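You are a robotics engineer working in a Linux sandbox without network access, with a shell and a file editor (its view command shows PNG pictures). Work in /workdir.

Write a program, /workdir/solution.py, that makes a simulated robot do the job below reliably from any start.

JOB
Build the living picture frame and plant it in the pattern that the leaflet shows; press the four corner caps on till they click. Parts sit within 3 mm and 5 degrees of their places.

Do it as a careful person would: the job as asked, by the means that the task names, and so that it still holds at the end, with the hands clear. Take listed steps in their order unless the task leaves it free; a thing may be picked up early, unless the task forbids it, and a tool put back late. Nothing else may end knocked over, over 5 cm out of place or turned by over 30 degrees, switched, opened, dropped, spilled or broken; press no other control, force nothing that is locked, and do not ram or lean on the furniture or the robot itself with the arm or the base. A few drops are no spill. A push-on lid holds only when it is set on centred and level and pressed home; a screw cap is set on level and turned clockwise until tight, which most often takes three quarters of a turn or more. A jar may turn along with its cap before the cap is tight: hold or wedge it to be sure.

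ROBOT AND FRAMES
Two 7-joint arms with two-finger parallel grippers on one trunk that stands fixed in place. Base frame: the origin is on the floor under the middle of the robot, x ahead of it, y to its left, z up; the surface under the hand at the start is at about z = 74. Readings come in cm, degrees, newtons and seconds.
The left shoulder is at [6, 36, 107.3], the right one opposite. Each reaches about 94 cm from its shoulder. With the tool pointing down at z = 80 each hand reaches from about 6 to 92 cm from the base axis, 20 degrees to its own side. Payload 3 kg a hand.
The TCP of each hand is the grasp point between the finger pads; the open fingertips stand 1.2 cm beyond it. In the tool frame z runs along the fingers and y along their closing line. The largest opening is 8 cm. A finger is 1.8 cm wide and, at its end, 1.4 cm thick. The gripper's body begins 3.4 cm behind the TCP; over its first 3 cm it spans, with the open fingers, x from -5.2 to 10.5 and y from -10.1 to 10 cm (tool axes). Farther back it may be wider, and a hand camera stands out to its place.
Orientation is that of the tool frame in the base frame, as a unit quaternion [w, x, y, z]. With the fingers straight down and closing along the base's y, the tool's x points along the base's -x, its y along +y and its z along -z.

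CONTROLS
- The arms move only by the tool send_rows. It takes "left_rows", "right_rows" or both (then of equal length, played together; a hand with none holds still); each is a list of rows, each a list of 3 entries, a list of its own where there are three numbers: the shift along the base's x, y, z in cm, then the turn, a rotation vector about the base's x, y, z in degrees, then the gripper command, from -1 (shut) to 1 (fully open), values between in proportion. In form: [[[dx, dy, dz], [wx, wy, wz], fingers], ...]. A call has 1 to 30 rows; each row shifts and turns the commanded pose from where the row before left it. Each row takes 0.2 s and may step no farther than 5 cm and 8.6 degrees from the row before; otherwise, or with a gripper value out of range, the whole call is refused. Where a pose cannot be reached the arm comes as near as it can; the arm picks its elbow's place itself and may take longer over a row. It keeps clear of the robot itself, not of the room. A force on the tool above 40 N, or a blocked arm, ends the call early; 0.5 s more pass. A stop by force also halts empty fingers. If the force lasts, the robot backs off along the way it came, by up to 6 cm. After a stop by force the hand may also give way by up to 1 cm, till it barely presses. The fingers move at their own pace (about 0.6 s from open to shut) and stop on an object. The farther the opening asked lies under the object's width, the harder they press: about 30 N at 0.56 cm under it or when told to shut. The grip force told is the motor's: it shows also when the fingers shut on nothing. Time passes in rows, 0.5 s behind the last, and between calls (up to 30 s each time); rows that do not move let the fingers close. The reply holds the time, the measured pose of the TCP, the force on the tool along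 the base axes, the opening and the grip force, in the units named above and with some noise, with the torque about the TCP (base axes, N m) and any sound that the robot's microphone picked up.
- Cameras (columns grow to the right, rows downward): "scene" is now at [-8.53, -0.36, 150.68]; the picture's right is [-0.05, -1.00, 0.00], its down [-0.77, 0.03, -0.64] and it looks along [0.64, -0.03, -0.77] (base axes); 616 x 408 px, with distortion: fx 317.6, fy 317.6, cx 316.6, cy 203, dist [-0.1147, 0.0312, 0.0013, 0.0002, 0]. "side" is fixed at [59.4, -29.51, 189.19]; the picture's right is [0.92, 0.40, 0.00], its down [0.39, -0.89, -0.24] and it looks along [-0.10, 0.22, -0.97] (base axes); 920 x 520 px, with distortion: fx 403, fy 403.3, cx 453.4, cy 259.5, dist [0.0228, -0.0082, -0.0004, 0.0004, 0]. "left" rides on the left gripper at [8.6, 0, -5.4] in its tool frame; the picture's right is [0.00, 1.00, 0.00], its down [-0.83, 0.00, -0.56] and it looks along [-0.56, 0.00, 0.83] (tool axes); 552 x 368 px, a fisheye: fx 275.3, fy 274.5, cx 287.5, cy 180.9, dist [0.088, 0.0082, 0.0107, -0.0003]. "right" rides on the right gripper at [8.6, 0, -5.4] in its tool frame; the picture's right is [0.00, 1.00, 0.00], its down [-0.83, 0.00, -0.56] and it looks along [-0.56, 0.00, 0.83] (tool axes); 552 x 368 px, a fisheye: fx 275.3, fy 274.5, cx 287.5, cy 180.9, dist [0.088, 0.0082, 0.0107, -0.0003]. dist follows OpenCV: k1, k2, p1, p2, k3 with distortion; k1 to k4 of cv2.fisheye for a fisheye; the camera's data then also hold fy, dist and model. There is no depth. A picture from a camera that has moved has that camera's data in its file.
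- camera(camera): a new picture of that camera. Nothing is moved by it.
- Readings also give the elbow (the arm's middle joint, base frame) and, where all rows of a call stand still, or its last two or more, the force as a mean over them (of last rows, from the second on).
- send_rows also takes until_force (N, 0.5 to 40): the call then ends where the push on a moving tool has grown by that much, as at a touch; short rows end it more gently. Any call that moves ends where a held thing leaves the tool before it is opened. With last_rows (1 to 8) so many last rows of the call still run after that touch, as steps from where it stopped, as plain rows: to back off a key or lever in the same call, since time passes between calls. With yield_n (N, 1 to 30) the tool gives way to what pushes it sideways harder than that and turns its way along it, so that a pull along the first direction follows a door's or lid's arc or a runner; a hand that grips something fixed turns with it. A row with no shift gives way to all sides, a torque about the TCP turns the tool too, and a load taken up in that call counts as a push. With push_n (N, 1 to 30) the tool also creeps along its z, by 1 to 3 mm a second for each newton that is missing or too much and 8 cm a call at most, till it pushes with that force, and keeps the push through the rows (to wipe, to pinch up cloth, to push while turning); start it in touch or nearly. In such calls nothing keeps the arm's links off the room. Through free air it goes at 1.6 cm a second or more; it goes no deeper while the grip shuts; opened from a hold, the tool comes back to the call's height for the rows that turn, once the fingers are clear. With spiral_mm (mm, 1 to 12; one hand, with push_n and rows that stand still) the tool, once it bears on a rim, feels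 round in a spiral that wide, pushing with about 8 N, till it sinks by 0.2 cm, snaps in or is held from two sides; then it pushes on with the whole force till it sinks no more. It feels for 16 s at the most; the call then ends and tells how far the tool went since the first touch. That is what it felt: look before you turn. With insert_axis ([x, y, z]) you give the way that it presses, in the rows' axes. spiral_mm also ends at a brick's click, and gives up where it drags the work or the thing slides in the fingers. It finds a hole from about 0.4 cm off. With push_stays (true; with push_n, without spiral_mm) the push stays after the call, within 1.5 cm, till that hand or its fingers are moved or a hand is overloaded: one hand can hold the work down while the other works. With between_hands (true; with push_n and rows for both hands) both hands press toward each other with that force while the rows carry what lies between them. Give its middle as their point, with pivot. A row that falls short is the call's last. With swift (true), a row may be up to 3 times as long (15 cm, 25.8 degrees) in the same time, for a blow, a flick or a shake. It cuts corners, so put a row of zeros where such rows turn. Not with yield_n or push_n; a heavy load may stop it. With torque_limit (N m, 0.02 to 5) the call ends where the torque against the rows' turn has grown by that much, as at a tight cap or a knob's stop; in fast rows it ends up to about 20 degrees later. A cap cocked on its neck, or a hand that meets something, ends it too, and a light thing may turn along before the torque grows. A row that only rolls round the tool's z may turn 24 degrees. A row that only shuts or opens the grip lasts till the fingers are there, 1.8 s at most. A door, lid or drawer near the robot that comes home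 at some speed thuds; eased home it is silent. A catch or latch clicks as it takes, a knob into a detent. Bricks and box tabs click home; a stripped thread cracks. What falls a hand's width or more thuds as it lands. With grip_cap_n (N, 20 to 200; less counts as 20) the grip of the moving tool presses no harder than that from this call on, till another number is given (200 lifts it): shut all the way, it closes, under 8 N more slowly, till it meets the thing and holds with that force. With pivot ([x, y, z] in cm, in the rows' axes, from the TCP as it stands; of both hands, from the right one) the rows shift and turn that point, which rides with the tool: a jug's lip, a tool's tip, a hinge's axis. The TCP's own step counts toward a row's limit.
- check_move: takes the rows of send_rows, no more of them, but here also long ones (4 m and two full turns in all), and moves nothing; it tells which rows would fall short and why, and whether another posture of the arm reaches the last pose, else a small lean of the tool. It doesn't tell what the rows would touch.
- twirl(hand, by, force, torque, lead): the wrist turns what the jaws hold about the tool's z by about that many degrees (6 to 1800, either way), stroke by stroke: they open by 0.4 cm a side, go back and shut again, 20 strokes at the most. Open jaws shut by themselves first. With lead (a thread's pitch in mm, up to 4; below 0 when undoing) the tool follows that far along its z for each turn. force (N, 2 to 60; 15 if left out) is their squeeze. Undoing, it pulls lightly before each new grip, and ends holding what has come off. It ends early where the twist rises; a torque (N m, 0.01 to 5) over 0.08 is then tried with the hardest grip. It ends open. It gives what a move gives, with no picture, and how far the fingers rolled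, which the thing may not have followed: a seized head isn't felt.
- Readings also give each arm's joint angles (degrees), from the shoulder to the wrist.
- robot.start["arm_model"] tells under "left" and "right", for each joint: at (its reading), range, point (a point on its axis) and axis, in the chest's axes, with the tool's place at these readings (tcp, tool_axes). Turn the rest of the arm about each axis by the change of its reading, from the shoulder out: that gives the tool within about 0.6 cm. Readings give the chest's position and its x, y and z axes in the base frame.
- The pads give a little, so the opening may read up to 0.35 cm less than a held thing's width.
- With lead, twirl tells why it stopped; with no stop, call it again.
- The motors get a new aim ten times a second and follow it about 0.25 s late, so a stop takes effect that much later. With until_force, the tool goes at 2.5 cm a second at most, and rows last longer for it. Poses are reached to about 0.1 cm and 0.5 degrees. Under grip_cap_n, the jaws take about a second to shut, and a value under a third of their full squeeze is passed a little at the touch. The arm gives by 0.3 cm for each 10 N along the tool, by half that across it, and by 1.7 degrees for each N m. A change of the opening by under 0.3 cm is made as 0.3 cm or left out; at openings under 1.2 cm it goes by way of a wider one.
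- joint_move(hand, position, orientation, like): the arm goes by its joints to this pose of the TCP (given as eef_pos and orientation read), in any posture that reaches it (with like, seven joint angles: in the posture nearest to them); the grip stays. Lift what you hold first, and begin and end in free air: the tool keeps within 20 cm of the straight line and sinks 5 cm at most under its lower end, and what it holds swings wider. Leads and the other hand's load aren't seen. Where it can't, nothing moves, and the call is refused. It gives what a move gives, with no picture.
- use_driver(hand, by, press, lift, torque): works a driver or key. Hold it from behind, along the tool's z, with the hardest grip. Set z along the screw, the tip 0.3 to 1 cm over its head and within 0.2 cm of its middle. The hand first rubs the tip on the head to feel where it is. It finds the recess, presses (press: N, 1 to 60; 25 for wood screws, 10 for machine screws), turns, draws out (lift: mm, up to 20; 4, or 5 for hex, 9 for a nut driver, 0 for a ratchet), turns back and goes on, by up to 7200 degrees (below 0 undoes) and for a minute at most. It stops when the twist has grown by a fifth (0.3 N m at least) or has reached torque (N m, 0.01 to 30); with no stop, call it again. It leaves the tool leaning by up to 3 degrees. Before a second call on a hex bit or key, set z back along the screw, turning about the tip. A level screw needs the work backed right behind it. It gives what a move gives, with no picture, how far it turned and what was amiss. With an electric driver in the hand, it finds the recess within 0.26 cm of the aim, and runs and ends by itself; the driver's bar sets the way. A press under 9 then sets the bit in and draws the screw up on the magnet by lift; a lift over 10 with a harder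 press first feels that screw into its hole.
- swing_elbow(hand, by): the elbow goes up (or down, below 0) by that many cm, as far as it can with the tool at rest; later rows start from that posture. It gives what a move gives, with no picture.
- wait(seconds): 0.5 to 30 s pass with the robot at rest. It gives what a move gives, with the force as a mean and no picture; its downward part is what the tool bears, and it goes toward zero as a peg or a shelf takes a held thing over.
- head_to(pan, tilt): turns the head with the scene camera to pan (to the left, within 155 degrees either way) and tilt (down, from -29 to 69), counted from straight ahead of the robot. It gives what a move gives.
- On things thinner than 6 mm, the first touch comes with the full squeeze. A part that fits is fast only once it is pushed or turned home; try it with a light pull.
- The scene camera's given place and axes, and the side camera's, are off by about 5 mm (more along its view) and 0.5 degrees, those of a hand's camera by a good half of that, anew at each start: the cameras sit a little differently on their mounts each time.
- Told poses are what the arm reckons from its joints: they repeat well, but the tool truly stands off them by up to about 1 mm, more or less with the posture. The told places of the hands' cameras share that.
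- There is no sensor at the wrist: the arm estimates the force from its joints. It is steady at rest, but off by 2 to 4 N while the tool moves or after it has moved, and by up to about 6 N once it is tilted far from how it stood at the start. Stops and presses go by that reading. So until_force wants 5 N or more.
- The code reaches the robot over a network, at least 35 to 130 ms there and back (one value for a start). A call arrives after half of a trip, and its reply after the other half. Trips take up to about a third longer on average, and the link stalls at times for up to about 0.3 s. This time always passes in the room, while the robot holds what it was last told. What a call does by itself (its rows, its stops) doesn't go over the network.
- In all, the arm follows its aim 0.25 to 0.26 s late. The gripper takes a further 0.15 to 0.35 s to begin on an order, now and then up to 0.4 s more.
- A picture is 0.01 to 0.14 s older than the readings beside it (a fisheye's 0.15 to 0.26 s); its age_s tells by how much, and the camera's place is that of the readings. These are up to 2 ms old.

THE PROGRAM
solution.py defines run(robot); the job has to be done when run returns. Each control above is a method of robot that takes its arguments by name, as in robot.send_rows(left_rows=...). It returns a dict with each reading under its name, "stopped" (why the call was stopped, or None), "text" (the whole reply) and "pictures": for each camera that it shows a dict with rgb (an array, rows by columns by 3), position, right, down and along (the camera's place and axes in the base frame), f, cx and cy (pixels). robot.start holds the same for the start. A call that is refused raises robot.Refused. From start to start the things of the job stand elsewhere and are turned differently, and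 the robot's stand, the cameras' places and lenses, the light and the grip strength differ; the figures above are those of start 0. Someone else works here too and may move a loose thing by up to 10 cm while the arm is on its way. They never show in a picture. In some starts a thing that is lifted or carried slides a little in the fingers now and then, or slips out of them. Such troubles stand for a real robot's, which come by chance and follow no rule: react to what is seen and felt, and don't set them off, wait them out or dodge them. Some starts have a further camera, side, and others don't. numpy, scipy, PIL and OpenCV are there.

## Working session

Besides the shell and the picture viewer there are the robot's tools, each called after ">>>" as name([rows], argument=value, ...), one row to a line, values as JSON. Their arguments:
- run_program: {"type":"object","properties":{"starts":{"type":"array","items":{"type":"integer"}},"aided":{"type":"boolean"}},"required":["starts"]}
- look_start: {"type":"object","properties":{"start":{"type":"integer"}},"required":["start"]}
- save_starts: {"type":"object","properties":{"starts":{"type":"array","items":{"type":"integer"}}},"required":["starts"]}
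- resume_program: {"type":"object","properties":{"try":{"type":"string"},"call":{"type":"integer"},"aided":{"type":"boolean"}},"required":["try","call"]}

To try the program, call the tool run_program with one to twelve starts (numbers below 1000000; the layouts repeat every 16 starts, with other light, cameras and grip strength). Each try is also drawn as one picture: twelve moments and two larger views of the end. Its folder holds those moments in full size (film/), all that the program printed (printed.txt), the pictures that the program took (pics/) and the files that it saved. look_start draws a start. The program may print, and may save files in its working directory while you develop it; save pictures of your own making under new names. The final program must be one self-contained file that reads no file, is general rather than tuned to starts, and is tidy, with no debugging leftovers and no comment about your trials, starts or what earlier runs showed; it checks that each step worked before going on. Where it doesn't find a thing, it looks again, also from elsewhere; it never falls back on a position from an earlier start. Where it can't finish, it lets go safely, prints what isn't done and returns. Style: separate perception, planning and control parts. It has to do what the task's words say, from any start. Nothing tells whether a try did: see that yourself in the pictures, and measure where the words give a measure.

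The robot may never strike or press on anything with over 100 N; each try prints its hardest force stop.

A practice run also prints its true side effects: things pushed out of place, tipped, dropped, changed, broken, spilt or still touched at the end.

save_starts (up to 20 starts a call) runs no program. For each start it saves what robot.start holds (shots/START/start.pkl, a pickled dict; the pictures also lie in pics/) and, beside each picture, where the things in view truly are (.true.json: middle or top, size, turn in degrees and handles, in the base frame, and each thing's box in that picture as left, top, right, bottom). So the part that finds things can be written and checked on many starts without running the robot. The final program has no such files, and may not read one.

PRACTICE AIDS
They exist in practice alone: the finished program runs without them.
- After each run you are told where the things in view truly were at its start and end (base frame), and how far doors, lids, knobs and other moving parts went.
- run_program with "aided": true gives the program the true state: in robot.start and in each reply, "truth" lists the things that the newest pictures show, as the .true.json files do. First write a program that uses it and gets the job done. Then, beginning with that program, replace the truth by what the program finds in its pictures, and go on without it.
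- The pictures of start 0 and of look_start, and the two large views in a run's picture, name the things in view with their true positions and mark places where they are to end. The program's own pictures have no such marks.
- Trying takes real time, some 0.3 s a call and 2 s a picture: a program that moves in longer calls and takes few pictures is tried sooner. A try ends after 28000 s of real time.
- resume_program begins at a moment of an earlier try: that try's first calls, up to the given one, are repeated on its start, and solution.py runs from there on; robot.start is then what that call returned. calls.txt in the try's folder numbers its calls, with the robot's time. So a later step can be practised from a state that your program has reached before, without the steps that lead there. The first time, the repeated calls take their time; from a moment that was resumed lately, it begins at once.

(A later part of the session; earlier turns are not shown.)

```bash
cd /workdir; cat src/75_skills.py
```

```text
# ======================================================================
# Control: what the two hands can do
# ======================================================================

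NUDGES = np.array([(0, 0, 0), (0, 0, 0), (0.07, 0.07, 0), (-0.07, -0.07, 0)])   # the aims tried for a tight fit
# The last steps down to a slot: their heights, and the share of the arm's error that each takes out.
APPROACH = ((1.5, 1), (1.1, 1), (0.7, 1 / 2), (0.35, 1 / 3))


class Hands:
    """Moves both arms about the scene: to look, to pick parts up and to put them in."""

    def __init__(self, arms, scene):
        self.arms, self.scene, self.bench = arms, scene, scene.bench

    def other(self, arm):
        return self.arms[arm is self.arms[0]]

    def nearest(self, point):
        return min(self.arms, key=lambda arm: np.linalg.norm(arm.reach.shoulder - point))

    def board_for(self, arm):
        return shift(arm.bias) @ self.bench.board

    def follow_board(self, arm, view, unsure):
        """Corrects the board's pose from a close picture; tells whether the board is still about there."""
        board = self.scene.board_in([view], self.board_for(arm), unsure.grown(0.6))
        if board is not None:
            self.scene.move_board(shift(-arm.bias) @ board)
        return board is not None

    def surroundings(self, arm):
        other = self.other(arm)
        return self.scene.obstacles(arm.load) + self.bench.clutter + other.body.moved(other.pose)

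    def route(self, arm, goal):
        return find_route(arm.reach, arm.pose, goal, arm.body, self.surroundings(arm), self.bench.site[0, 3] - 10)

    def travel(self, arm, goal, opening=None):
        if opening is not None:
            arm.opening = opening
        if (path := self.route(arm, goal)) is None:
            raise Mishap(f"there is no free way for the {arm.name} hand")
        if arm.winding > 22:
            arm.raise_elbow()
        arm.follow(path)

    def unwind(self, arm):
        """If an empty arm has wound its shoulder round, takes its hand into free air and straightens the arm there."""
        if arm.winding > 22:
            arm.raise_elbow()
        if arm.winding > 45 and not arm.load:
            free = shift(52, self.bench.site[1, 3] + 24 * arm.reach.side, self.bench.level + 25) @ POINTING_DOWN
            with suppress(Mishap):
                self.travel(arm, free)
            if arm.winding > 45 and arm.pose[2, 3] > self.bench.level + 17:
                arm.unwind(free)

    def park(self, arm):
        home = shift(50, self.bench.site[1, 3] + 42 * arm.reach.side, self.bench.level + 22) @ POINTING_DOWN
        if distance(arm.pose, home) > 2:
            self.unwind(arm)
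            self.travel(arm, home)

    def make_ready(self, arm):
        self.park(self.other(arm))
        self.unwind(arm)

    def look_at(self, arm, target, span, yaw, pitch):
        """A picture of the target from about this distance and direction, as a list that is empty without one."""
        self.make_ready(arm)
        arm.opening = 8.0
        pose = vantage(arm.reach, target, span, yaw, pitch, self.surroundings(arm))
        if pose is None or (path := self.route(arm, pose)) is None:
            return []
        arm.follow(path)
        return [arm.look()]

    def look_around(self, arm, target, span, start=0):
        """Pictures of the target from four sides."""
        side = arm.reach.side
        directions = ((0, 25), (side * 75, 5), (0, -15), (side * -70, 5))
        return [view for yaw, pitch in directions for view in self.look_at(arm, target, span, yaw + start, pitch)]

    def touch_board(self, arm, board):
        """The height of the board's top, felt with the shut fingers."""
        contact = raised(board @ shift(-3.5, 0, 0) @ POINTING_DOWN, FINGERTIP)
        self.travel(arm, raised(contact, 8), 0.0)
        arm.go(raised(contact, 1.5))
        touched = arm.feel(raised(contact, -1.2), stride=0.2)
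        level = arm.pose[2, 3] - FINGERTIP
        arm.go(raised(contact, 8))
        return level if touched and abs(level - board[2, 3]) < 1.0 else None

    def back_off(self, arm, height=HOVER):
        """Takes the hand up, or back along its fingers if they are open and lean far."""
        tilted = not arm.load and angle_between(arm.pose[:3, 2], -Z) > 35
        arm.go(drawn_back(arm.pose, height) if tilted else raised(arm.pose, height), 1.6)

    # ---------------------------------------------------------------- taking a part

    def pick(self, leg, part, wary=True):
        arm, scene = leg.arm, self.scene
        self.travel(arm, drawn_back(leg.tool_at(part)), leg.opening)
        view, expected = arm.look(), part.pose
        if not scene.track(part, view):
            raise Mishap(f"the {part.kind.name} is no longer where it was", part.place, part)
        if wary and scene.stranger_near(part.place, view):
            raise Stranger(f"something new lies by the {part.kind.name}", part.place)
        tool = leg.tool_at(part)
        free = hand_boxes(leg.opening).clearance(scene.obstacles(part), tool[None])[0] > 0
        if not free or distance(expected, part.pose) > 0.5 or part.lean_to(expected) > 12:
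            raise Mishap(f"the {part.kind.name} lies otherwise than planned for")
        self.grasp(leg, part)
        self.lift_out(arm)
        self.lift_clear(arm)

    def grasp(self, leg, part):
        arm, tool = leg.arm, leg.tool_at(part)
        arm.go(drawn_back(tool, HOVER - 0.8))
        if arm.feel(drawn_back(tool, 0.6), stride=0.5) or arm.feel(tool) and distance(arm.pose, tool) > 0.25:
            raise Mishap(f"the fingers met something on their way to the {part.kind.name}", part.place)
        arm.take_hold(part, leg.width)

    def lift_out(self, arm):
        """Lifts the held part a little. If it is stuck in the frame and takes that along, it is put back and let go."""
        part, start = arm.load, arm.pose
        arm.go(raised(start, 1.8), 0.6)
        in_frame = part.kind.is_slat and self.bench.ground(part.place) == self.bench.level
        if in_frame and not self.follow_board(arm, arm.look(), part.boxes):
            arm.feel(start)
            arm.let_go(release_opening(part.kind, arm.width))
            raise Mishap(f"the {part.kind.name} is stuck in the frame", part.place, part)

    def lift_clear(self, arm):
        high = carrying_pose(arm, arm.pose, self.bench.level)
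        if (high - arm.pose)[2, 3] > 0.5:
            arm.go(high, 2.0)

    def check_load(self, arm):
        """Takes a picture and reads from it how the part sits in the fingers."""
        view = arm.look()
        self.scene.track_held(arm.load, view, self.scene.blockers(arm.load))
        arm.grasp = inverse(arm.load.pose) @ view.tool
        return view

    def hand_over(self, first, second, part):
        giver, taker = first.arm, second.arm
        self.travel(giver, first.goal @ giver.grasp)
        self.check_load(giver)
        self.travel(taker, drawn_back(second.tool_at(part)), second.opening)
        if not self.scene.track(part, taker.look(), hand_boxes(giver.width).moved(giver.pose)):
            raise Mishap(f"the {taker.name} hand cannot see the {part.kind.name} that it is to take")
        self.grasp(second, part)
        giver.let_go(first.opening)
        giver.go(drawn_back(giver.pose), 1.6)
        self.park(giver)

    # ---------------------------------------------------------------- putting a part down

    def hover_over(self, arm, goal):
        """Brings the load over its goal, and sees on the way how it sits in the fingers; gives the last picture."""
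        high = carrying_pose(arm, goal @ arm.grasp, self.bench.level)
        if arm.load.kind.is_slat:
            showing = showing_pose(arm, high, self.scene.things(arm.load))
            self.travel(arm, high if self.route(arm, showing) is None else showing)
            self.check_load(arm)
            lowest = arm.load.kind.solid.moved(goal).corners()[..., 2].min()
            high = raised(goal @ arm.grasp, self.bench.level + CARRY_LEVEL - lowest)
        self.travel(arm, high)
        return self.check_load(arm)

    def set_down(self, arm, goal):
        self.hover_over(arm, goal)
        arm.go(raised(goal @ arm.grasp, 2.5), 2.0)
        self.leave(arm, raised(goal @ arm.grasp, -0.4))

    def leave(self, arm, tool):
        """Lowers the load towards this pose of the tool until it rests on something, and lets go of it."""
        if arm.feel(tool):
            arm.go(raised(arm.pose, 0.3))
        arm.let_go(release_opening(arm.load.kind, arm.width))
        self.back_off(arm)

    def lay_down(self, arm):
        """Leaves the load on a free spot that the hand can get to, or else where it is."""
        self.park(self.other(arm))
        for goal in lay_down_goals(self.scene, arm):
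            if self.route(arm, carrying_pose(arm, goal @ arm.grasp, self.bench.level)) is not None:
                return self.set_down(arm, goal)
        self.leave(arm, raised(grounded(self.bench, arm.load.kind, arm.load.pose) @ arm.grasp, -0.4))

    def line_up(self, arm, slot, goal):
        """Brings the held part just over its way into the slot; turns its goal from the board's frame into the arm's."""
        if not self.follow_board(arm, self.hover_over(arm, self.board_for(arm) @ goal), arm.load.boxes):
            raise Mishap("the board is not where it was", self.bench.board[:3, 3])
        entry = slot.kind.entry + (slot.pose - goal)[2, 3]
        goal = self.board_for(arm) @ goal
        for height, gain in APPROACH:
            aim = raised(goal @ arm.grasp, entry + height)
            if arm.feel(part_way(raised(arm.pose, (aim - arm.pose)[2, 3]), aim, gain), stride=0.5):
                raise Mishap(f"something is in the way of the {slot}", goal[:3, 3])
        return goal

    def put_in(self, arm, slot, goal):
        part, width, slot.tried = arm.load, arm.held_width, True
        seat_it = {LONG_SIDE: self.seat_side, SHORT_SIDE: self.seat_side, CAP: self.seat_cap, PLUG: self.lower_plug,
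                   LONG_DIVIDER: self.seat_divider, SHORT_DIVIDER: self.seat_divider}[slot.kind]
        for nudge in NUDGES:
            aim = self.line_up(arm, slot, shift(nudge - PLAY * slot.outwards) @ goal)
            arm.heard = ""
            if seat_it(arm, slot, aim):
                break
            self.lift_out(arm)
            arm.go(raised(arm.pose, max(slot.kind.entry + 1 - arm.rise_over(aim), 0.3)), 0.6)
            self.lift_clear(arm)
        else:
            raise Mishap(f"the {slot} does not go in", aim[:3, 3])
        if slot.kind is CAP and "snap" in arm.heard:
            self.scene.seat(slot, part)
            slot.clicked = True
        arm.let_go(release_opening(slot.kind, width + 0.05))
        arm.settle()
        self.back_off(arm)
        if not slot.done:
            self.check_seat(arm, slot, part)

    def hangs_level(self, arm):
        """Whether a picture shows the held slat level; one that is caught by one end tips in the fingers."""
        seen = Part(arm.load.kind, arm.load.pose)
        self.scene.track_held(seen, arm.look(), self.scene.blockers(arm.load))
        return abs(seen.pose[2, 0]) * 2 * seen.kind.half[0] < 0.6

    def lower_into(self, arm, goal, height=-0.5, drift=np.zeros(3)):
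        """Lowers the held part to this height over its goal; tells whether it came to bear on a rim before."""
        caught = arm.feel(shift(drift + Z * (height - arm.rise_over(goal))) @ arm.pose)
        return caught and 0.3 < arm.rise_over(goal) < arm.load.kind.entry + 0.3 and "snap" not in arm.heard

    def seat_side(self, arm, slot, goal):
        """Threads a side on its pins and slides it down them. Once it is on, it is not pulled back: it might jam."""
        kind, outwards = slot.kind, self.bench.board[:3, :3] @ slot.outwards
        if self.lower_into(arm, goal, kind.entry - 0.3 - 0.04 * kind.half[0]) and self.hangs_level(arm):
            arm.feel_for_way()
        depth = kind.entry - arm.rise_over(goal)
        if depth < 0.25 or depth < 1.2 and not self.hangs_level(arm):
            return False
        arm.send([(*(PLAY + 0.06) * outwards, 0, 0, 0)])
        if self.lower_into(arm, goal, drift=0.08 * outwards) and self.hangs_level(arm):
            arm.feel_for_way()
        arm.go(raised(arm.pose, 0.15))
        return True

    def seat_divider(self, arm, slot, goal):
        """Lowers a divider between the sides, and lets it feel its way into the groove or the notch down there."""
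        if self.lower_into(arm, goal) and arm.rise_over(goal) < (0.7 if slot.kind is LONG_DIVIDER else 1.9):
            arm.feel_for_way()
        seated = arm.rise_over(goal) < 0.25
        if seated:
            arm.go(raised(arm.pose, 0.15))
        return seated

    def seat_cap(self, arm, slot, goal):
        if self.lower_into(arm, goal):
            arm.feel_for_way()
        on_pin = arm.rise_over(goal) < 0.45 or "snap" in arm.heard
        if on_pin:
            arm.bear_down(FIRM)
        return on_pin

    def lower_plug(self, arm, slot, goal):
        if arm.feel(raised(arm.pose, -arm.rise_over(goal))):
            arm.go(raised(arm.pose, 0.3))
        return arm.rise_over(goal) < 0.7

    def check_seat(self, arm, slot, part):
        """Looks whether a part sits in its slot, from other sides too if one picture leaves doubt."""
        views = [arm.look()]
        self.follow_board(arm, views[0], slot.kind.solid.moved(self.bench.board @ slot.pose))
        board = self.board_for(arm)
        for turned in (None, 60, -60):
            if turned:
                views += self.look_at(arm, raised(board @ slot.pose, 2)[:3, 3], 19, turned, 15)
            if self.scene.examine(slot, part, views, board):
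                return self.scene.seat(slot, part)
        raise Mishap(f"the {slot} does not sit in its place", part.place, part)

    def press(self, plan):
        """Sets the shut fingertips on a part and presses it down; tells whether they met it."""
        arm, tool, kind = plan.arm, plan.tool, plan.part.kind
        self.make_ready(arm)
        self.travel(arm, raised(tool, 4), 0.0)
        arm.heard = ""
        touched = arm.feel(raised(tool, -plan.depth - 0.8))
        if touched and kind.is_slat and (arm.pose - tool)[2, 3] + plan.depth > 0.3:
            arm.feel_for_way()
        if touched and kind is CAP:
            arm.bear_down(FIRM)
        arm.go(raised(tool, HOVER), 1.6)
        return touched
```

```bash
cd /workdir; cat src/80_job.py
```

```text
# ======================================================================
# The job
# ======================================================================

TRIES_PER_SLOT = 16
# Where each hand looks on its own side of the board: x, y outwards, the yaw outwards and the pitch.
SURVEY = ((-13, 25, 0, 20), (-12, 43, 40, 15), (3, 43, -30, 15), (21, 42, 0, 5), (20, 30, -25, 0), (4, 26, 45, 10))


class Unfinished(Exception):
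    """The job cannot be taken any further."""


def find_board(robot):
    """The board's rough pose, from the head's camera; the head turns while it is not in sight."""
    picture = robot.start["pictures"]["scene"]
    for pan, tilt in ((0, 45), (15, 55), (-15, 55), (0, 35), (None, None)):
        if (board := spot_board(View(picture, Eye()))) is not None:
            return board
        if pan is not None:
            robot.head_to(pan=pan, tilt=tilt)
            picture = robot.camera(camera="scene")["pictures"]["scene"]
    raise Unfinished("the base board is not to be seen")


class Job:
    def __init__(self, robot):
        self.arms = [Arm(robot, "left"), Arm(robot, "right")]
        self.bench = Bench(find_board(robot))
        self.scene = Scene(self.bench)
        self.hands = Hands(self.arms, self.scene)
        self.doubts = []        # places that need a new look

    # ---------------------------------------------------------------- getting to know the place

    def measure_board(self, arm):
        """Finds the board exactly with this hand, by sight and by touch; gives its pose and the pictures."""
        views = []
        for start in (0, 25, -25):
            views += self.hands.look_around(arm, self.bench.board[:3, 3], 25, start)
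            if views and (board := calibrate_on_board(self.bench.board, views)) is not None:
                self.bench.site = self.bench.board = board
                if (level := self.hands.touch_board(arm, board)) is not None:
                    board = calibrate_on_board(raised(board, level - board[2, 3]), views, level_known=True)
                    if board is not None:
                        self.bench.site = self.bench.board = board
                        return board, views
        raise Unfinished(f"the {arm.name} hand cannot make out the base board")

    def read_leaflet(self, arm):
        for x, y, z, span, yaw in ((17, -14, 4, 22, 0), (18, -12, 5, 27, 10), (22, 0, 11, 34, 0), (18, 12, 5, 26, 0)):
            for view in self.hands.look_at(arm, carry(self.bench.site, np.array([x, y, z])), span, yaw, -10):
                if pattern := read_pattern(self.bench.leaflet, view):
                    return pattern
        raise Unfinished("the leaflet's pattern cannot be read")

    def survey_side(self, arm, turned=0):
        side = arm.reach.side
        return [view for x, y, yaw, pitch in SURVEY for view in self.hands.look_at(
            arm, carry(self.bench.site, np.array([x, side * y, 0])), 29, side * (yaw + turned), pitch)]

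    def search_side(self, arm, views):
        corners = carry(self.bench.site, np.array([(-25, arm.reach.side * y, 0) for y in (-15, 59)]))[:, :2]
        self.scene.search(views, corners.min(0), corners.max(0) + (58, 0))

    def prepare(self):
        left, right = self.arms
        boards, views = {}, {}
        for arm in self.arms:
            boards[arm], views[arm] = self.measure_board(arm)
            views[arm] += self.survey_side(arm)
        left.bias = (boards[left] - boards[right])[:3, 3]
        self.scene.adopt(self.read_leaflet(right))
        self.bench.mat = measure_mat(self.bench.site, views[left] + views[right])
        for arm in (right, left):
            self.search_side(arm, views[arm])
        self.search_everywhere(30)
        for part in self.scene.parts:
            if part.kind in (LONG_DIVIDER, SHORT_DIVIDER) and part.tilt < 10:
                self.bench.add_stand(part)

    def search_near(self, place, turned=0):
        """Looks again at the parts round a place, and for missing ones there."""
        target = np.r_[place[:2], self.bench.level]
        arm = self.hands.nearest(target)
        views = self.hands.look_around(arm, target, 26, turned)
        if len(views) > 1:
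            if distance(shift(target), self.bench.board) < 16:
                board = self.scene.board_among(views, self.hands.board_for(arm))
                self.scene.move_board(self.bench.board if board is None else shift(-arm.bias) @ board)
            self.scene.search(views, target[:2] - 19, target[:2] + 19)

    def search_everywhere(self, turned):
        """Looks over the whole bench as long as a part is missing."""
        for arm in self.arms if self.scene.missing(PLUG) else self.arms[::-1]:
            if any(map(self.scene.missing, KINDS)):
                views = self.survey_side(arm, turned) + self.hands.look_around(arm, self.bench.board[:3, 3], 28, turned)
                self.search_side(arm, views)

    # ---------------------------------------------------------------- building

    def transfer(self, plan, wary):
        hands, first, last = self.hands, plan.legs[0], plan.legs[-1]
        first_tool, goal_on_board = first.tool_at(plan.part), inverse(self.bench.board) @ last.goal
        hands.make_ready(first.arm)
        try:
            hands.pick(first, plan.part, wary)
        except Mishap:
            first.arm.reach.setbacks.append(first_tool)
            raise
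        if len(plan.legs) > 1:
            hands.hand_over(*plan.legs, plan.part)
        if plan.slot:
            hands.put_in(last.arm, plan.slot, goal_on_board)
        else:
            hands.set_down(last.arm, last.goal)
            self.doubt(plan.part.place, plan.part)

    def press(self, plan):
        plan.slot.presses += 1
        if self.hands.press(plan) and plan.slot.part:
            plan.slot.clicked = True
        else:
            plan.slot.part = None
            self.doubt(plan.part.place, plan.part)

    def doubt(self, place, part=None):
        """Notes a place for a new look, and that a part's pose is no longer known."""
        self.scene.forget(part)
        if place is not None and all(np.linalg.norm((place - other)[:2]) > 5 for other in self.doubts):
            self.doubts.append(place)

    def free_hand(self, arm):
        """Takes a hand up out of the way, and lays down what it still holds."""
        if not arm.load and arm.opening < min(arm.width + 0.3, 8.0):
            arm.set_opening(min(arm.width + 0.9, 8.0))
        low = self.bench.level + CARRY_LEVEL - arm.body.moved(arm.pose).corners()[..., 2].min()
        if low > 1:
            self.hands.back_off(arm, low)
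        if part := arm.load:
            self.hands.lift_clear(arm)
            self.hands.lay_down(arm)
            self.doubt(part.place, part)

    def take_stock(self, turned):
        """Frees the hands and clears up what is in doubt."""
        for arm in sorted(self.arms, key=lambda arm: bool(arm.load)):
            self.free_hand(arm)
        if self.doubts:
            while self.doubts:
                self.search_near(self.doubts.pop(), turned)
            self.search_everywhere(turned)

    def advance(self):
        """Works on until what is left to do changes, getting over mishaps on the way."""
        slots, wary = self.scene.open_slots, True
        for attempt in range(TRIES_PER_SLOT):
            turned = (0, 20, -20, 35)[attempt // 2 % 4]
            try:
                if attempt:
                    self.take_stock(turned)
                if self.scene.open_slots == slots:
                    plan = plan_next(self.scene, self.arms)
                    if isinstance(plan, Transfer):
                        self.transfer(plan, wary)
                    elif plan:
                        self.press(plan)
                    else:
                        self.doubt_parts_for(slots)
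            except Mishap as mishap:
                print(f"Mishap: {mishap}.")
                self.doubt(mishap.place, mishap.lost)
                wary = wary and not isinstance(mishap, Stranger)
            else:
                if self.scene.open_slots != slots:
                    return
        raise Unfinished(f"no way was found to put in the {slots[0]}")

    def doubt_parts_for(self, slots):
        """With no plan for these slots, their parts may lie otherwise than thought."""
        self.doubt(self.bench.board[:3, 3])
        for part in self.scene.loose:
            if any(slot.takes(part) for slot in slots):
                self.doubt(part.place, part)

    def build(self):
        for _ in range(2 * len(self.scene.slots)):
            if self.scene.open_slots:
                self.advance()
        if self.scene.open_slots:
            raise Unfinished("parts keep coming out of their places")

    def withdraw(self):
        for arm, step in itertools.product(self.arms * 2, (self.free_hand, self.hands.park)):
            try:
                step(arm)
            except Mishap as mishap:
                print(f"Mishap: {mishap}.")


def run(robot):
    job = None
    try:
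        job = Job(robot)
        job.prepare()
        job.build()
        print("The frame is built and planted.")
    except (Unfinished, Mishap, robot.Refused) as reason:
        undone = [str(slot) for slot in job.scene.slots if not slot.done] if job else []
        print(f"Stopped, because {reason}. Not in place: {'; '.join(undone) or 'any of the parts'}.")
    if job:
        job.withdraw()
```

```bash
cd /workdir; cat src/10_geometry.py src/20_kit.py src/50_scene.py
```

```text
"""Builds the living picture frame and plants it in the pattern of the leaflet.

The file has five parts: geometry, the kit's models, perception, planning and
control; the job itself comes last. Lengths are in cm, angles in degrees, and a
pose is a 4 x 4 matrix in the robot's base frame unless it says otherwise.
"""
import itertools
from collections import Counter
from contextlib import suppress
from dataclasses import dataclass, field
from functools import cache, cached_property

import cv2
import numpy as np
from scipy.optimize import linear_sum_assignment
from scipy.spatial.transform import Rotation

# ======================================================================
# Geometry
# ======================================================================

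X, Y, Z = np.eye(3)


def unit(vectors):
    return vectors / np.maximum(np.linalg.norm(vectors, axis=-1, keepdims=True), 1e-9)


def make_pose(axes=np.eye(3), place=(0.0, 0.0, 0.0)):
    pose = np.zeros(np.shape(axes)[:-2] + (4, 4))
    pose[..., :3, :3], pose[..., :3, 3], pose[..., 3, 3] = axes, place, 1.0
    return pose


def shift(*place):
    return make_pose(place=np.ravel(place))


def raised(poses, height):
    return shift(0, 0, height) @ poses


def turn(axis, degrees):
    vectors = unit(np.asarray(axis, float)) * np.asarray(degrees, float)[..., None]
    return make_pose(Rotation.from_rotvec(vectors, degrees=True).as_matrix())


def small_motion(steps):
    """The pose for three shifts followed by a rotation vector."""
    steps = np.asarray(steps, float)
    return make_pose(Rotation.from_rotvec(steps[..., 3:], degrees=True).as_matrix(), steps[..., :3])


def rotation_vector(pose):
    return Rotation.from_matrix(pose[..., :3, :3]).as_rotvec(degrees=True)


def inverse(pose):
    return np.linalg.inv(pose)


def carry(pose, points):
    """The points as the pose, or each of several poses, places them."""
    if pose.ndim == 2:
        return points @ pose[:3, :3].T + pose[:3, 3]
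    return points @ pose[:, :3, :3].transpose(0, 2, 1) + pose[:, None, :3, 3]


def angle_between(a, b):
    return np.degrees(np.arccos(np.clip(np.sum(unit(a) * unit(b), axis=-1), -1.0, 1.0)))


def swing(source, target):
    """The least turn that takes one direction into another."""
    axis = np.cross(source, target)
    return turn(axis if np.linalg.norm(axis) > 1e-6 else X, angle_between(source, target))


def turned_in_place(pose, rotation):
    return make_pose(rotation[..., :3, :3] @ pose[..., :3, :3], pose[..., :3, 3])


def distance(a, b):
    return float(np.linalg.norm(a[:3, 3] - b[:3, 3]))


def small_size(motion):
    """One measure for a small motion, in which 10 degrees count as much as 1 cm."""
    return float(np.linalg.norm(motion[:3, 3]) + np.linalg.norm(rotation_vector(motion)) / 10)


class Boxes:
    """A set of oriented boxes, the stand-in for anything solid."""

    def __init__(self, poses=(), halves=()):
        self.poses = np.reshape(np.asarray(poses, float), (-1, 4, 4))
        self.halves = np.reshape(np.asarray(halves, float), (-1, 3))

    @classmethod
    def spanning(cls, *spans):
        """Boxes along the axes, each given as (x0, x1, y0, y1, z0, z1)."""
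        spans = np.reshape(spans, (-1, 3, 2))
        return cls([shift(span.mean(1)) for span in spans], np.abs(np.diff(spans)) / 2)

    @classmethod
    def union(cls, sets):
        return sum(sets, cls())

    def __add__(self, other):
        return Boxes(np.concatenate([self.poses, other.poses]), np.concatenate([self.halves, other.halves]))

    def moved(self, pose):
        return Boxes(pose @ self.poses, self.halves)

    def grown(self, margin):
        return Boxes(self.poses, np.maximum(self.halves + margin, 0.01))

    def near(self, point, radius):
        keep = np.linalg.norm(np.maximum(np.abs(self.local(point[None])[:, 0]) - self.halves, 0), axis=1) < radius
        return Boxes(self.poses[keep], self.halves[keep])

    def local(self, points):
        """The points in every box's own frame: boxes x points x 3."""
        return (points[None] - self.poses[:, None, :3, 3]) @ self.poses[:, :3, :3]

    def corners(self):
        signs = np.array(list(itertools.product((-1, 1), repeat=3)))
        return carry(self.poses, signs * self.halves[:, None])

    def pieces(self, length):
        """The same solid, cut into boxes that are no longer than this."""
        poses, halves = [], []
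        for pose, half in zip(self.poses, self.halves):
            counts = np.ceil(2 * half / length).astype(int)
            for index in np.ndindex(*counts):
                poses.append(pose @ shift((2 * np.array(index) + 1 - counts) * half / counts))
                halves.append(half / counts)
        return Boxes(poses, halves)

    def contain(self, points):
        inside = np.zeros(len(points), bool)
        for pose, half in zip(self.poses, self.halves):
            inside |= (np.abs((points - pose[:3, 3]) @ pose[:3, :3]) < half).all(1)
        return inside

    def hide(self, eye, points):
        """For each point, whether a box lies between it and the eye."""
        start = self.local(eye[None])
        ray = self.local(points) - start
        ray[np.abs(ray) < 1e-9] = 1e-9
        middle, spread = -start / ray, self.halves[:, None] / np.abs(ray)
        enter, leave = (middle - spread).max(2), (middle + spread).min(2)
        return ((enter < leave) & (enter < 1) & (leave > 0)).any(0)

    def clearance(self, others, poses, enough=2.0):
        """The gap to the other boxes for each pose of these (below 0: they overlap)."""
        result = np.full(len(poses), enough)
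        for own, half in zip(self.poses, self.halves):
            placed = poses @ own
            offsets = others.local(placed[:, :3, 3])
            apart = np.linalg.norm(np.maximum(np.abs(offsets) - others.halves[:, None], 0), axis=2)
            box, row = np.nonzero(apart < np.linalg.norm(half) + enough)
            axes = others.poses[box, :3, :3].transpose(0, 2, 1) @ placed[row, :3, :3]
            np.minimum.at(result, row, separation(others.halves[box], half, axes, offsets[box, row]))
        return result


def separation(half_a, half_b, axes, offset):
    """The widest gap along any separating axis; box b has these axes and this offset in box a's frame."""
    own = np.broadcast_to(np.eye(3), axes.shape)
    theirs = axes.transpose(0, 2, 1)
    crossed = np.cross(own[:, :, None], theirs[:, None]).reshape(-1, 9, 3)
    tests = unit(np.concatenate([own, theirs, crossed], axis=1))
    gaps = np.abs(tests @ offset[:, :, None])[..., 0] - (np.abs(tests) @ half_a[:, :, None])[..., 0]
    gaps -= np.abs(tests @ axes) @ half_b
    return np.where(np.linalg.norm(tests, axis=2) > 0.5, gaps, -np.inf).max(1)
# ======================================================================
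# The kit, the workplace and the hand
# ======================================================================

PIN_X, PIN_Y, PIN_HEIGHT = 6.4, 12.2, 4.95
BOARD_THICKNESS, GROOVE_DEPTH, FRAME_HEIGHT, CELL_PITCH = 1.2, 0.4, 4.0, 5.8
MAT_THICKNESS, WALL_GAP = 0.9, 14.7
LEAFLET_SIZE, LEAFLET_GAP, LEAFLET_LEAN = (42.0, 29.7), 15.3, 30.0


def outline_edges(rings, spacing):
    """Samples the edges of the solid that these closed rings span.

    Each row holds a point, the edge's direction and the normals of the two faces that meet there.
    """
    rings = np.asarray(rings, float)
    ahead = np.roll(rings, -1, axis=1)
    axis = unit(np.cross(rings[0], ahead[0]).sum(0))
    if axis @ (rings[-1] - rings[0]).mean(0) < 0:
        return outline_edges(rings[::-1], spacing)
    walls = unit(np.cross(ahead[:-1] - rings[:-1] + ahead[1:] - rings[1:], rings[1:] - rings[:-1]))
    lid = np.broadcast_to(axis, walls[:1].shape)
    faces = np.concatenate([-lid, walls, lid])
    edges = [(rings, ahead, faces[:-1], faces[1:]), (rings[:-1], rings[1:], walls, np.roll(walls, 1, axis=1))]
    rows = []
    for group in edges:
        for start, end, first, second in zip(*(part.reshape(-1, 3) for part in group)):
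            count = max(1, round(np.linalg.norm(end - start) / spacing))
            rows += [(start + (end - start) * (i + 0.5) / count, unit(end - start), first, second)
                     for i in range(count)]
    return np.array(rows)


def marking_edges(ring, normal, spacing):
    """Samples a closed line that lies in a face, such as the rim of a hole."""
    rows = []
    for start, end in zip(ring, np.roll(ring, -1, axis=0)):
        count = max(1, round(np.linalg.norm(end - start) / spacing))
        rows += [(start + (end - start) * (i + 0.5) / count, unit(end - start), normal, normal) for i in range(count)]
    return np.array(rows)


def circle(radius, x, y, z, count=16):
    angles = np.arange(count) * 2 * np.pi / count
    return np.stack([x + radius * np.cos(angles), y + radius * np.sin(angles), np.full(count, z)], axis=1)


def rectangle(half_x, half_y, z):
    return np.array([(-half_x, -half_y, z), (half_x, -half_y, z), (half_x, half_y, z), (-half_x, half_y, z)])


def rounded_square(half, radius, z):
    angles = np.radians([quarter * 90 + step * 30 for quarter in range(4) for step in range(4)])
    centres = np.repeat([(1, 1), (-1, 1), (-1, -1), (1, -1)], 4, axis=0) * (half - radius)
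    return np.c_[centres + radius * np.c_[np.cos(angles), np.sin(angles)], np.full(16, z)]


def round_block(radius, bottom, top):
    return Boxes.union(Boxes.spanning((-radius, radius, -0.55 * radius, 0.55 * radius, bottom, top)).moved(turn(Z, angle))
                       for angle in (0, 60, 120))


def slat_edges(half_profile, thickness, holes=()):
    """A slat along x, from the half of its side view at positive x, listed from the bottom up."""
    profile = list(half_profile) + [(-x, z) for x, z in reversed(half_profile)]
    rings = [[(x, y, z) for x, z in profile] for y in (-thickness / 2, thickness / 2)]
    rims = [marking_edges(circle(0.39, side * x, 0, z, 12), Z * facing, 1.0)
            for x, z, facing in holes for side in (-1, 1)]
    return np.concatenate([outline_edges(rings, 0.45), *rims])


@dataclass(eq=False)
class Kind:
    """A sort of part. Its frame has x along its length and z up, as it sits in the finished picture."""
    name: str
    materials: tuple
    count: int
    edges: np.ndarray
    body: Boxes
    bites: tuple          # how far the fingertips may reach down it, the best first
    entry: float          # how far over its seat it may first touch something
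    symmetry: int = 2
    rounding: float = 0.0
    taper: float = 0.0    # how far it may rock between the pads, because its sides slant
    crown: Boxes = field(default_factory=Boxes)
    bearing: Boxes = None  # where flat pads get a hold on it, if that is not all of its body

    @cached_property
    def solid(self):
        return self.body + self.crown

    @cached_property
    def half(self):
        return np.abs(self.edges[:, 0]).max((0,))

    @cached_property
    def core(self):
        """Boxes that lie inside the body and may hide its edges."""
        return self.body.grown(-0.13) if self.is_slat else Boxes()

    @property
    def is_slat(self):
        return self.symmetry == 2

    @cached_property
    def rests(self):
        """The ways in which the part may lie: upright, on its side and upside down."""
        return np.array([turn(X, angle) for angle in (0, 90, 180)])

    def depth(self, poses):
        """How far the part's lowest point lies under its middle."""
        return -(poses[..., 2, :3] @ self.edges[::2, 0].T).min(-1)

    @cached_property
    def twins(self):
        """The turns that leave the part looking the same."""
        return np.array([turn(Z, 360 * k / self.symmetry) for k in range(self.symmetry)])


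def notch(middle):
    return [(middle + 0.65, 1.9), (middle + 0.45, 1.7), (middle + 0.45, 0.2),
            (middle - 0.45, 0.2), (middle - 0.45, 1.7), (middle - 0.65, 1.9)]


CAP_PROFILE = ((0.88, -0.76), (0.88, 0.44), (0.65, 0.64), (0.25, 0.76))
PLUG_PROFILE = ((1.85, -1.5), (2.04, -1.32), (2.27, 1.26), (2.18, 1.5))
LONG_SIDE = Kind(
    "long side", ("red",), 2,
    slat_edges([(13.2, -2), (13.2, 0), (11.2, 0), (11.2, 2)], 2.0, [(PIN_Y, 0, 1), (PIN_Y, -2, -1)]),
    Boxes.spanning((-13.2, 13.2, -1, 1, -2, 0), (-11.2, 11.2, -1, 1, -2, 2)), (2.3, 1.7, 0.95), 4.95, rounding=0.1)
SHORT_SIDE = Kind(
    "short side", ("red",), 2,
    slat_edges([(5.4, -2), (5.4, 0), (7.4, 0), (7.4, 2)], 2.0, [(PIN_X, 2, 1), (PIN_X, 0, -1)]),
    Boxes.spanning((-7.4, 7.4, -1, 1, 0, 2), (-5.4, 5.4, -1, 1, -2, 2)), (2.3, 1.7, 0.95), 2.95, rounding=0.1)
LONG_DIVIDER = Kind(
    "long divider", ("pale",), 1,
    slat_edges([(11.05, -1.9), (11.15, -1.8), (11.15, 1.65), (10.9, 1.9), *notch(CELL_PITCH), *notch(0)[:3]], 0.8),
    Boxes.spanning((-11.15, 11.15, -0.4, 0.4, -1.9, 0.2),
                   *[(side * a, side * b, -0.4, 0.4, -1.9, 1.9) for a, b in ((0.45, 5.35), (6.25, 11.15))
                     for side in (-1, 1)]), (2.2, 1.6, 0.65), 4.4)
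SHORT_DIVIDER = Kind(
    "short divider", ("pale",), 3,
    slat_edges([(0.45, 0), (0.45, -1.5), (0.65, -1.7), (5.15, -1.7), (5.3, -1.55), (5.3, 1.45), (5.05, 1.7)], 0.8),
    Boxes.spanning((-5.3, 5.3, -0.4, 0.4, 0, 1.7),
                   *[(side * 0.45, side * 5.3, -0.4, 0.4, -1.7, 1.7) for side in (-1, 1)]), (2.0, 1.5, 0.65), 4.0)
CAP = Kind(
    "cap", ("brass", "gold"), 4,
    np.concatenate([outline_edges([circle(radius, 0, 0, z, 24) for radius, z in CAP_PROFILE], 0.25),
                    marking_edges(circle(0.33, 0, 0, -0.76, 12), -Z, 1.0)]),
    round_block(0.85, -0.74, 0.74), (1.2, 1.4, 0.95), 0.95, symmetry=24,
    bearing=Boxes.spanning((-0.12, 0.12, -0.9, 0.9, -0.76, 0.44), (-0.25, 0.25, -0.25, 0.25, -0.76, 0.76)))
PLUG = Kind(
    "plug", ("soil",), 8,
    np.concatenate([outline_edges([rounded_square(half, 0.6, z) for half, z in PLUG_PROFILE], 0.3),
                    *[marking_edges(carry(side, np.array([(2.27, -1.6, 1.26), (2.27, 1.6, 1.26)])), side[:3, 0], 0.6)
                      for side in turn(Z, (0, 90, 180, 270))]]),
    Boxes.spanning((-2.22, 2.22, -1.85, 1.85, -1.45, 1.5), (-1.85, 1.85, -2.22, 2.22, -1.45, 1.5)),
    (0.9, 2.2), 4.0, symmetry=4, taper=3.5,
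    crown=Boxes.spanning((-0.5, 0.5, -0.5, 0.5, 1.5, 2.5)) + round_block(1.85, 2.2, 3.4) + round_block(1.35, 3.0, 4.45))
KINDS = (LONG_SIDE, SHORT_SIDE, CAP, LONG_DIVIDER, SHORT_DIVIDER, PLUG)

# The board's frame lies in the middle of its top, with x towards the leaflet and y to the left.
PINS = [(x * PIN_X, y * PIN_Y) for x in (1, -1) for y in (1, -1)]
CELLS = [(x * CELL_PITCH, y * CELL_PITCH) for x in (0.5, -0.5) for y in (1.5, 0.5, -0.5, -1.5)]
BOARD = Kind(
    "base board", ("pale",), 1,
    np.concatenate([outline_edges([rectangle(7.4, 13.2, z) for z in (-BOARD_THICKNESS, 0)], 0.5),
                    marking_edges(rectangle(0.45, 11.2, 0), Z, 0.7)]),
    Boxes.spanning((-7.4, 7.4, -13.2, 13.2, -BOARD_THICKNESS, 0)), (), 0.0,
    crown=Boxes.spanning(*[(x - 0.3, x + 0.3, y - 0.3, y + 0.3, 0, PIN_HEIGHT) for x, y in PINS]))
< truncated lines 347-366 >
...ing):
    return fingers(opening) + PALM + CAMERA_BODY + WRIST
# ======================================================================
# Perception: keeping track of the parts
# ======================================================================

PLACE_LIMITS = (0.3, 5.0)   # how far from its slot a part may sit, in cm and degrees
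PLAY = 0.09   # a side is slid this far outwards on its pins, which leaves room for what goes between the sides


@dataclass(eq=False)
class Slot:
    """A place in the finished picture, in the board's frame, and the part that has been seen to sit there."""
    kind: Kind
    pose: np.ndarray
    plant: str = ""
    part: Part = None
    tried: bool = False
    presses: int = 0
    clicked: bool = False

    @property
    def done(self):
        return self.part is not None and (self.clicked or self.kind is not CAP)

    def takes(self, part):
        return part.kind is self.kind and part.plant == self.plant

    @property
    def outwards(self):
        """For a side, the direction away from the board's middle; nothing for other parts."""
        return unit(self.pose[:3, 3] * (1, 1, 0)) * (self.kind in (LONG_SIDE, SHORT_SIDE))

    @property
    def catches(self):
        """The heights over the seat at which the part might have stuck."""
        return (1.2, 2.2) if self.kind is PLUG else (0.0, 0.4, 0.9)

    def misfit(self, board, pose):
        """How far a pose lies from this place, and by what angle it is turned."""
        offset = inverse(board @ self.pose) @ pose
        angles = np.linalg.norm(rotation_vector(offset @ self.kind.twins), axis=1)
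        return np.linalg.norm(offset[:3, 3]), angle_between(offset[:3, 2], Z) if self.kind is CAP else angles.min()

    def holds(self, board, pose):
        """Whether a part at this pose sits here. A plug that is down in its cell has no room to sit otherwise."""
        return bool(np.less(self.misfit(board, pose), (0.8, 15) if self.kind is PLUG else PLACE_LIMITS).all())

    def __str__(self):
        return f"{self.plant} {self.kind.name} at x {self.pose[0, 3]:.1f}, y {self.pose[1, 3]:.1f} of the board".strip()


def leaflet_steps(pattern):
    """The slots, step by step in the leaflet's order."""
    across = turn(Z, 90)
    return [
        [Slot(LONG_SIDE, shift(side * (PIN_X + PLAY), 0, LONG_SIDE.half[2]) @ across) for side in (1, -1)],
        [Slot(SHORT_SIDE, shift(0, side * (PIN_Y + PLAY), SHORT_SIDE.half[2])) for side in (1, -1)],
        [Slot(CAP, shift(x, y, FRAME_HEIGHT + CAP.half[2])) for x, y in PINS],
        [Slot(LONG_DIVIDER, shift(0, 0, LONG_DIVIDER.half[2] - GROOVE_DEPTH) @ across)],
        [Slot(SHORT_DIVIDER, shift(0, y, SHORT_DIVIDER.half[2])) for y in (0, CELL_PITCH, -CELL_PITCH)],
        [Slot(PLUG, shift(x, y, PLUG.half[2]), plant) for (x, y), plant in zip(CELLS, pattern)],
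    ]


class Scene:
    """The bench, the parts that have been found on it and the slots that they have been put into."""

    def __init__(self, bench):
        self.bench = bench
        self.parts, self.pattern, self.steps, self.slots = [], [], [], []

    def adopt(self, pattern):
        self.pattern, self.steps = pattern, leaflet_steps(pattern)
        self.slots = [slot for step in self.steps for slot in step]

    @property
    def loose(self):
        return [part for part in self.parts if all(slot.part is not part for slot in self.slots)]

    @property
    def open_slots(self):
        """What is left to do in the first step that is not finished."""
        return next((slots for step in self.steps if (slots := [slot for slot in step if not slot.done])), [])

    def missing(self, kind):
        return kind.count - sum(part.kind is kind for part in self.parts)

    def seat(self, slot, part):
        slot.part, part.pose = part, self.bench.board @ slot.pose
        if part not in self.parts:
            self.parts.append(part)

    def move_board(self, board):
        self.bench.board = board
        for slot in self.slots:
            if slot.part:
                self.seat(slot, slot.part)

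    def forget(self, part):
        self.parts = [other for other in self.parts if other is not part]

    def blockers(self, without=None):
        """What may hide a part from a camera."""
        pins = BOARD.crown.moved(self.bench.board)
        return boxes_of(part for part in self.parts if part is not without) + self.bench.screen + pins

    def things(self, without=None):
        """All that a camera may see in place of the bare mat."""
        return self.blockers(without) + BOARD.body.moved(self.bench.board) + self.bench.stands

    def obstacles(self, without=None):
        """What the hand must keep clear of. The leaves of a plug may be brushed as long as it is not planted."""
        loose = self.loose
        return self.bench.solids + Boxes.union(
            (part.kind.body + part.kind.crown.grown(-0.35 * (part in loose))).moved(part.pose)
            for part in self.parts if part is not without)

    def search(self, views, low, high):
        """Brings the list of parts up to date between two corners."""
        for part in self.loose:
            if (part.place[:2] > low + 3).all() and (part.place[:2] < high - 3).all():
                self.confirm(part, views)
        self.review_slots(views)
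        hull, random = Hull(self.bench, views, low, high), np.random.default_rng(len(views))
        for least, kind in itertools.product((SURE, FOUND), sorted(KINDS, key=lambda kind: -kind.half[0])):
            while self.missing(kind) and (part := find_part(hull, kind, self.parts, least, random)):
                self.parts.append(part)
        self.name_plugs(views)
        for slot, part in itertools.product(self.open_slots, self.loose):
            if not slot.part and slot.takes(part) and slot.holds(self.bench.board, part.pose):
                self.seat(slot, part)

    def confirm(self, part, views):
        """Drops a part that the views should show well but do not bear out."""
        blockers = self.blockers(part)
        near = [view for view in best_views(part.kind, part.pose, views, blockers) if distance(view.pose, part.pose) < 45]
        if len(near) > 1 and sum(Trace(part.kind, part.pose, view, blockers).outline.sum() for view in near) > 30:
            score, pose = refine(self.bench, part.kind, part.pose, near, blockers)
            if score < SURE:
                self.forget(part)
            elif small_size(inverse(part.pose) @ pose) > 0.3:
                part.pose = pose

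    def review_slots(self, views):
        """Looks whether a slat that nothing locks yet is still in its slot, and whether a missing part sits in one."""
        slots, board = self.open_slots, self.bench.board
        unlocked = [slot for slot in self.slots if slot.done and slot.kind.is_slat
                    and any(slot.kind.materials == other.kind.materials for other in slots)]
        for slot in unlocked + [slot for slot in slots if slot.tried and not slot.part]:
            part = slot.part or Part(slot.kind, board @ slot.pose, slot.plant)
            wanted = slot.part or sum(other.takes(part) for other in self.slots) > sum(map(slot.takes, self.parts))
            near = [view for view in views if distance(view.pose, part.pose) < 38 and view.shows(part.place[None])[0]]
            if wanted and len(near) > (2 if slot.part else 0):
                slot.part = None
                self.forget(part)
                if self.examine(slot, part, near, board):
                    self.seat(slot, part)

    def name_plugs(self, views):
        plugs = [part for part in self.parts if part.kind is PLUG]
        left = Counter(self.pattern) - Counter(plug.plant for plug in plugs)
        if new := [plug for plug in plugs if not plug.plant]:
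            colours = [leaf_colour(plug, views, self.blockers(plug)) for plug in new]
            for plug, plant in zip(new, name_plants(colours, list(left.elements()))):
                plug.plant = plant
                if not plant:
                    self.forget(plug)

    def track(self, part, view, cover=Boxes()):
        """Corrects a part's pose from a close picture; tells whether the part is still there."""
        kind, blockers = part.kind, (self.blockers(part) + cover).near(part.place, 20)
        flat = levelled(self.bench, kind, part.pose)
        resting = flat is not None and np.allclose(flat[2], part.pose[2], atol=0.06)
        spread = RESTING if resting else (0.6, 0.6, 0.15, *np.full(2, 14 / kind.half[0]), 6)
        fits = [fit_pose(kind, part.pose, [view], spread, (), (4, 3, 2), blockers)]
        fits += [fit_pose(kind, part.pose @ shift(along, 0, 0), [view], spread, (14, 8, 5), (4, 3, 2), blockers)
                 for along in ((0, -0.6, 0.6) if kind.is_slat else (0,))]
        if kind is CAP and len(Trace(kind, part.pose, view, blockers).points) > 25:
            fits += [fit_pose(kind, guess, [view], RESTING, (8, 5), (4, 3, 2), blockers)
                     for guess in look_alikes(self.bench, kind, fits[-1]) if part.lean_to(guess) > 25]
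        scores = [agreement(kind, pose, [view], blockers) - 0.08 * distance(pose, part.pose)
                  - 0.03 * (part.lean_to(pose) > 25) for pose in fits]
        if max(scores) < THERE:
            return False
        part.pose = fits[np.argmax(scores)]
        return True

    def stranger_near(self, point, view):
        """Whether the picture shows something on the mat round this point that no known part accounts for."""
        grid = plane_grid(shift(*point[:2], self.bench.ground(point)), 7.5, 7.5, 0.25)
        pixels = view.project(grid)
        known = view.silhouette(self.things().grown(0.7).near(point, 25))
        strange = view.material("red", "pale", "soil", "brass") * (view.unobstructed & ~known)
        patch = np.uint8(view.frames(pixels) & self.bench.on_mat(grid) & (sample(strange, pixels) > 0.6))
        return bool(cv2.erode(patch, np.ones((5, 5))).any())

    @property
    def assembly(self):
        """The board with the slats that sit on it, as one model."""
        built = [(BOARD, np.eye(4))] + [(slot.kind, slot.pose) for slot in self.slots if slot.part and slot.kind.is_slat]
        edges = np.concatenate([kind.edges @ pose[:3, :3].T + np.outer((1, 0, 0, 0), pose[:3, 3]) for kind, pose in built])
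        body = Boxes.union(kind.body.moved(pose) for kind, pose in built)
        return Kind("frame", ("pale", "red") if len(built) > 1 else ("pale",), 1, edges, body, (), 0.0, crown=BOARD.crown)

    def board_in(self, views, board, unsure=Boxes()):
        """The board's pose as close pictures have it, leaving an unsure region out; None if it is not about there."""
        model = self.assembly
        others = [part for part in self.parts if part in self.loose or not part.kind.is_slat]
        blockers = boxes_of(others).grown(0.25) + unsure
        fits = [fit_pose(model, board, views, (0.06, 0.06, 0.01, 0.02, 0.02, 0.12), (), (4, 3, 2), blockers),
                fit_pose(model, board, views, (0.4, 0.4, 0.01, 0.02, 0.02, 1.5), (), (9, 6, 4, 3, 2), blockers)]
        scores = np.array([agreement(model, pose, views, blockers) for pose in fits])
        return fits[np.argmax(scores + (0.1, 0))] if scores.max() > THERE else None

    def board_among(self, views, board):
        """The board's pose in pictures from several sides, wherever it has got to; or None."""
        model, level = self.assembly, board[2, 3]
        blockers = boxes_of(part for part in self.loose).grown(0.25)
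        guesses = [board] + [raised(pose, level - pose[2, 3]) for pose in map(spot_board, views) if pose is not None]
        fits = [fit_pose(model, guess, views, (2, 2, 0.01, 0.02, 0.02, 6), borders, (6, 4, 3, 2), blockers)
                for guess in guesses for borders in ((), (24, 14, 8))]
        best = max(fits, key=lambda pose: agreement(model, pose, views, blockers) - 0.01 * distance(pose, board))
        return self.board_in(views, best) if filling(model, best, views, blockers) > 0.4 else None

    def track_held(self, part, view, blockers):
        """Corrects the pose of a held part where the picture shows that it has moved between the pads.

        Mostly it stays as it is, or it sinks and tips under its weight; sliding sideways takes more evidence.
        """
        kind, blockers = part.kind, blockers.grown(-0.05).near(part.place, 15)
        pads = view.tool @ shift(0, 0, 0.3) @ turn(Y, np.degrees(np.arctan2(-view.tool[2, 0], -view.tool[2, 2])))
        in_pads, square, give = inverse(pads) @ part.pose, max(0.4, 1 / kind.half[0]), 0.4 if kind is CAP else 1.0
        roll, pitch = max(square, kind.taper), max(square, kind.taper, 1)
        guesses = [((0, 0, 0, *tip), (0.1 * give, 0.03, 0.07 * give, roll, pitch, square), 0.1)
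                   for tip in {(a * kind.taper, b * kind.taper, 0) for a, b in ((0, 0), (1, 0), (-1, 0), (0, 1), (0, -1))}]
        guesses += [((0, 0, sink * give, 0, 0, 0), (0.04, 0.03, 0.3, roll, 4, square), 0.06)
                    for sink in (0.3, 0.7, 1.1, 1.5)]
        guesses += [((slide * give, 0, sink * give, 0, tip, 0), (0.3 * give, 0.03, 0.4, roll, 5, square), 0.0)
                    for slide, tip in ((0.6, 0), (-0.6, 0), (0, 8), (0, -8), (0, 18), (0, -18)) for sink in (0.1, 0.8)]
        fits = []
        for motion, spread, credit in guesses:
            borders, edges = ((), (5, 3, 2)) if credit > 0.08 else ((14, 7), (6, 3, 2))
            pose = fit_pose(kind, pads @ small_motion(motion) @ in_pads, [view], spread, borders, edges, blockers, pads)
            moved = inverse(pads) @ pose @ inverse(in_pads)
            doubt = 0.02 * small_size(moved) + np.minimum(0.25 * np.abs([moved[0, 3], min(moved[2, 3], 0)]), 0.1).sum()
            fits.append((agreement(kind, pose, [view], blockers) + credit - doubt, pose))
        score, pose = max(fits, key=lambda fit: fit[0])
        if score > 0.5:
            part.pose = pose

    def examine(self, slot, part, views, board):
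        """Whether the pictures show the part sitting in the slot; its pose is set to their best fit."""
        kind, blockers = slot.kind, self.blockers(part).grown(-0.05) + BOARD.body.grown(-0.05).moved(board)
        seat = board @ slot.pose
        spread = (0.3, 0.3, 0.3, *np.full(3, max(1.5, 8 / kind.half[0])))
        guesses = [(0.0, (0.12, 0.12, 0.03, 0.5, 0.5, 2), 0.12)] + [(rise, spread, 0.0) for rise in slot.catches]
        fits = [fit_pose(kind, raised(seat, rise), views, spread, (), (5, 3, 2), blockers) for rise, spread, _ in guesses]
        scores = [agreement(kind, pose, views, blockers) + guess[2] for pose, guess in zip(fits, guesses)]
        part.pose = fits[np.argmax(scores)]
        plant = name_plants([leaf_colour(Part(PLUG, seat), views, Boxes())], PLANTS)[0] if kind is PLUG else ""
        there = max(scores) > THERE and filling(kind, part.pose, views, blockers) > 0.3
        return there and plant == slot.plant and slot.holds(board, part.pose)
```

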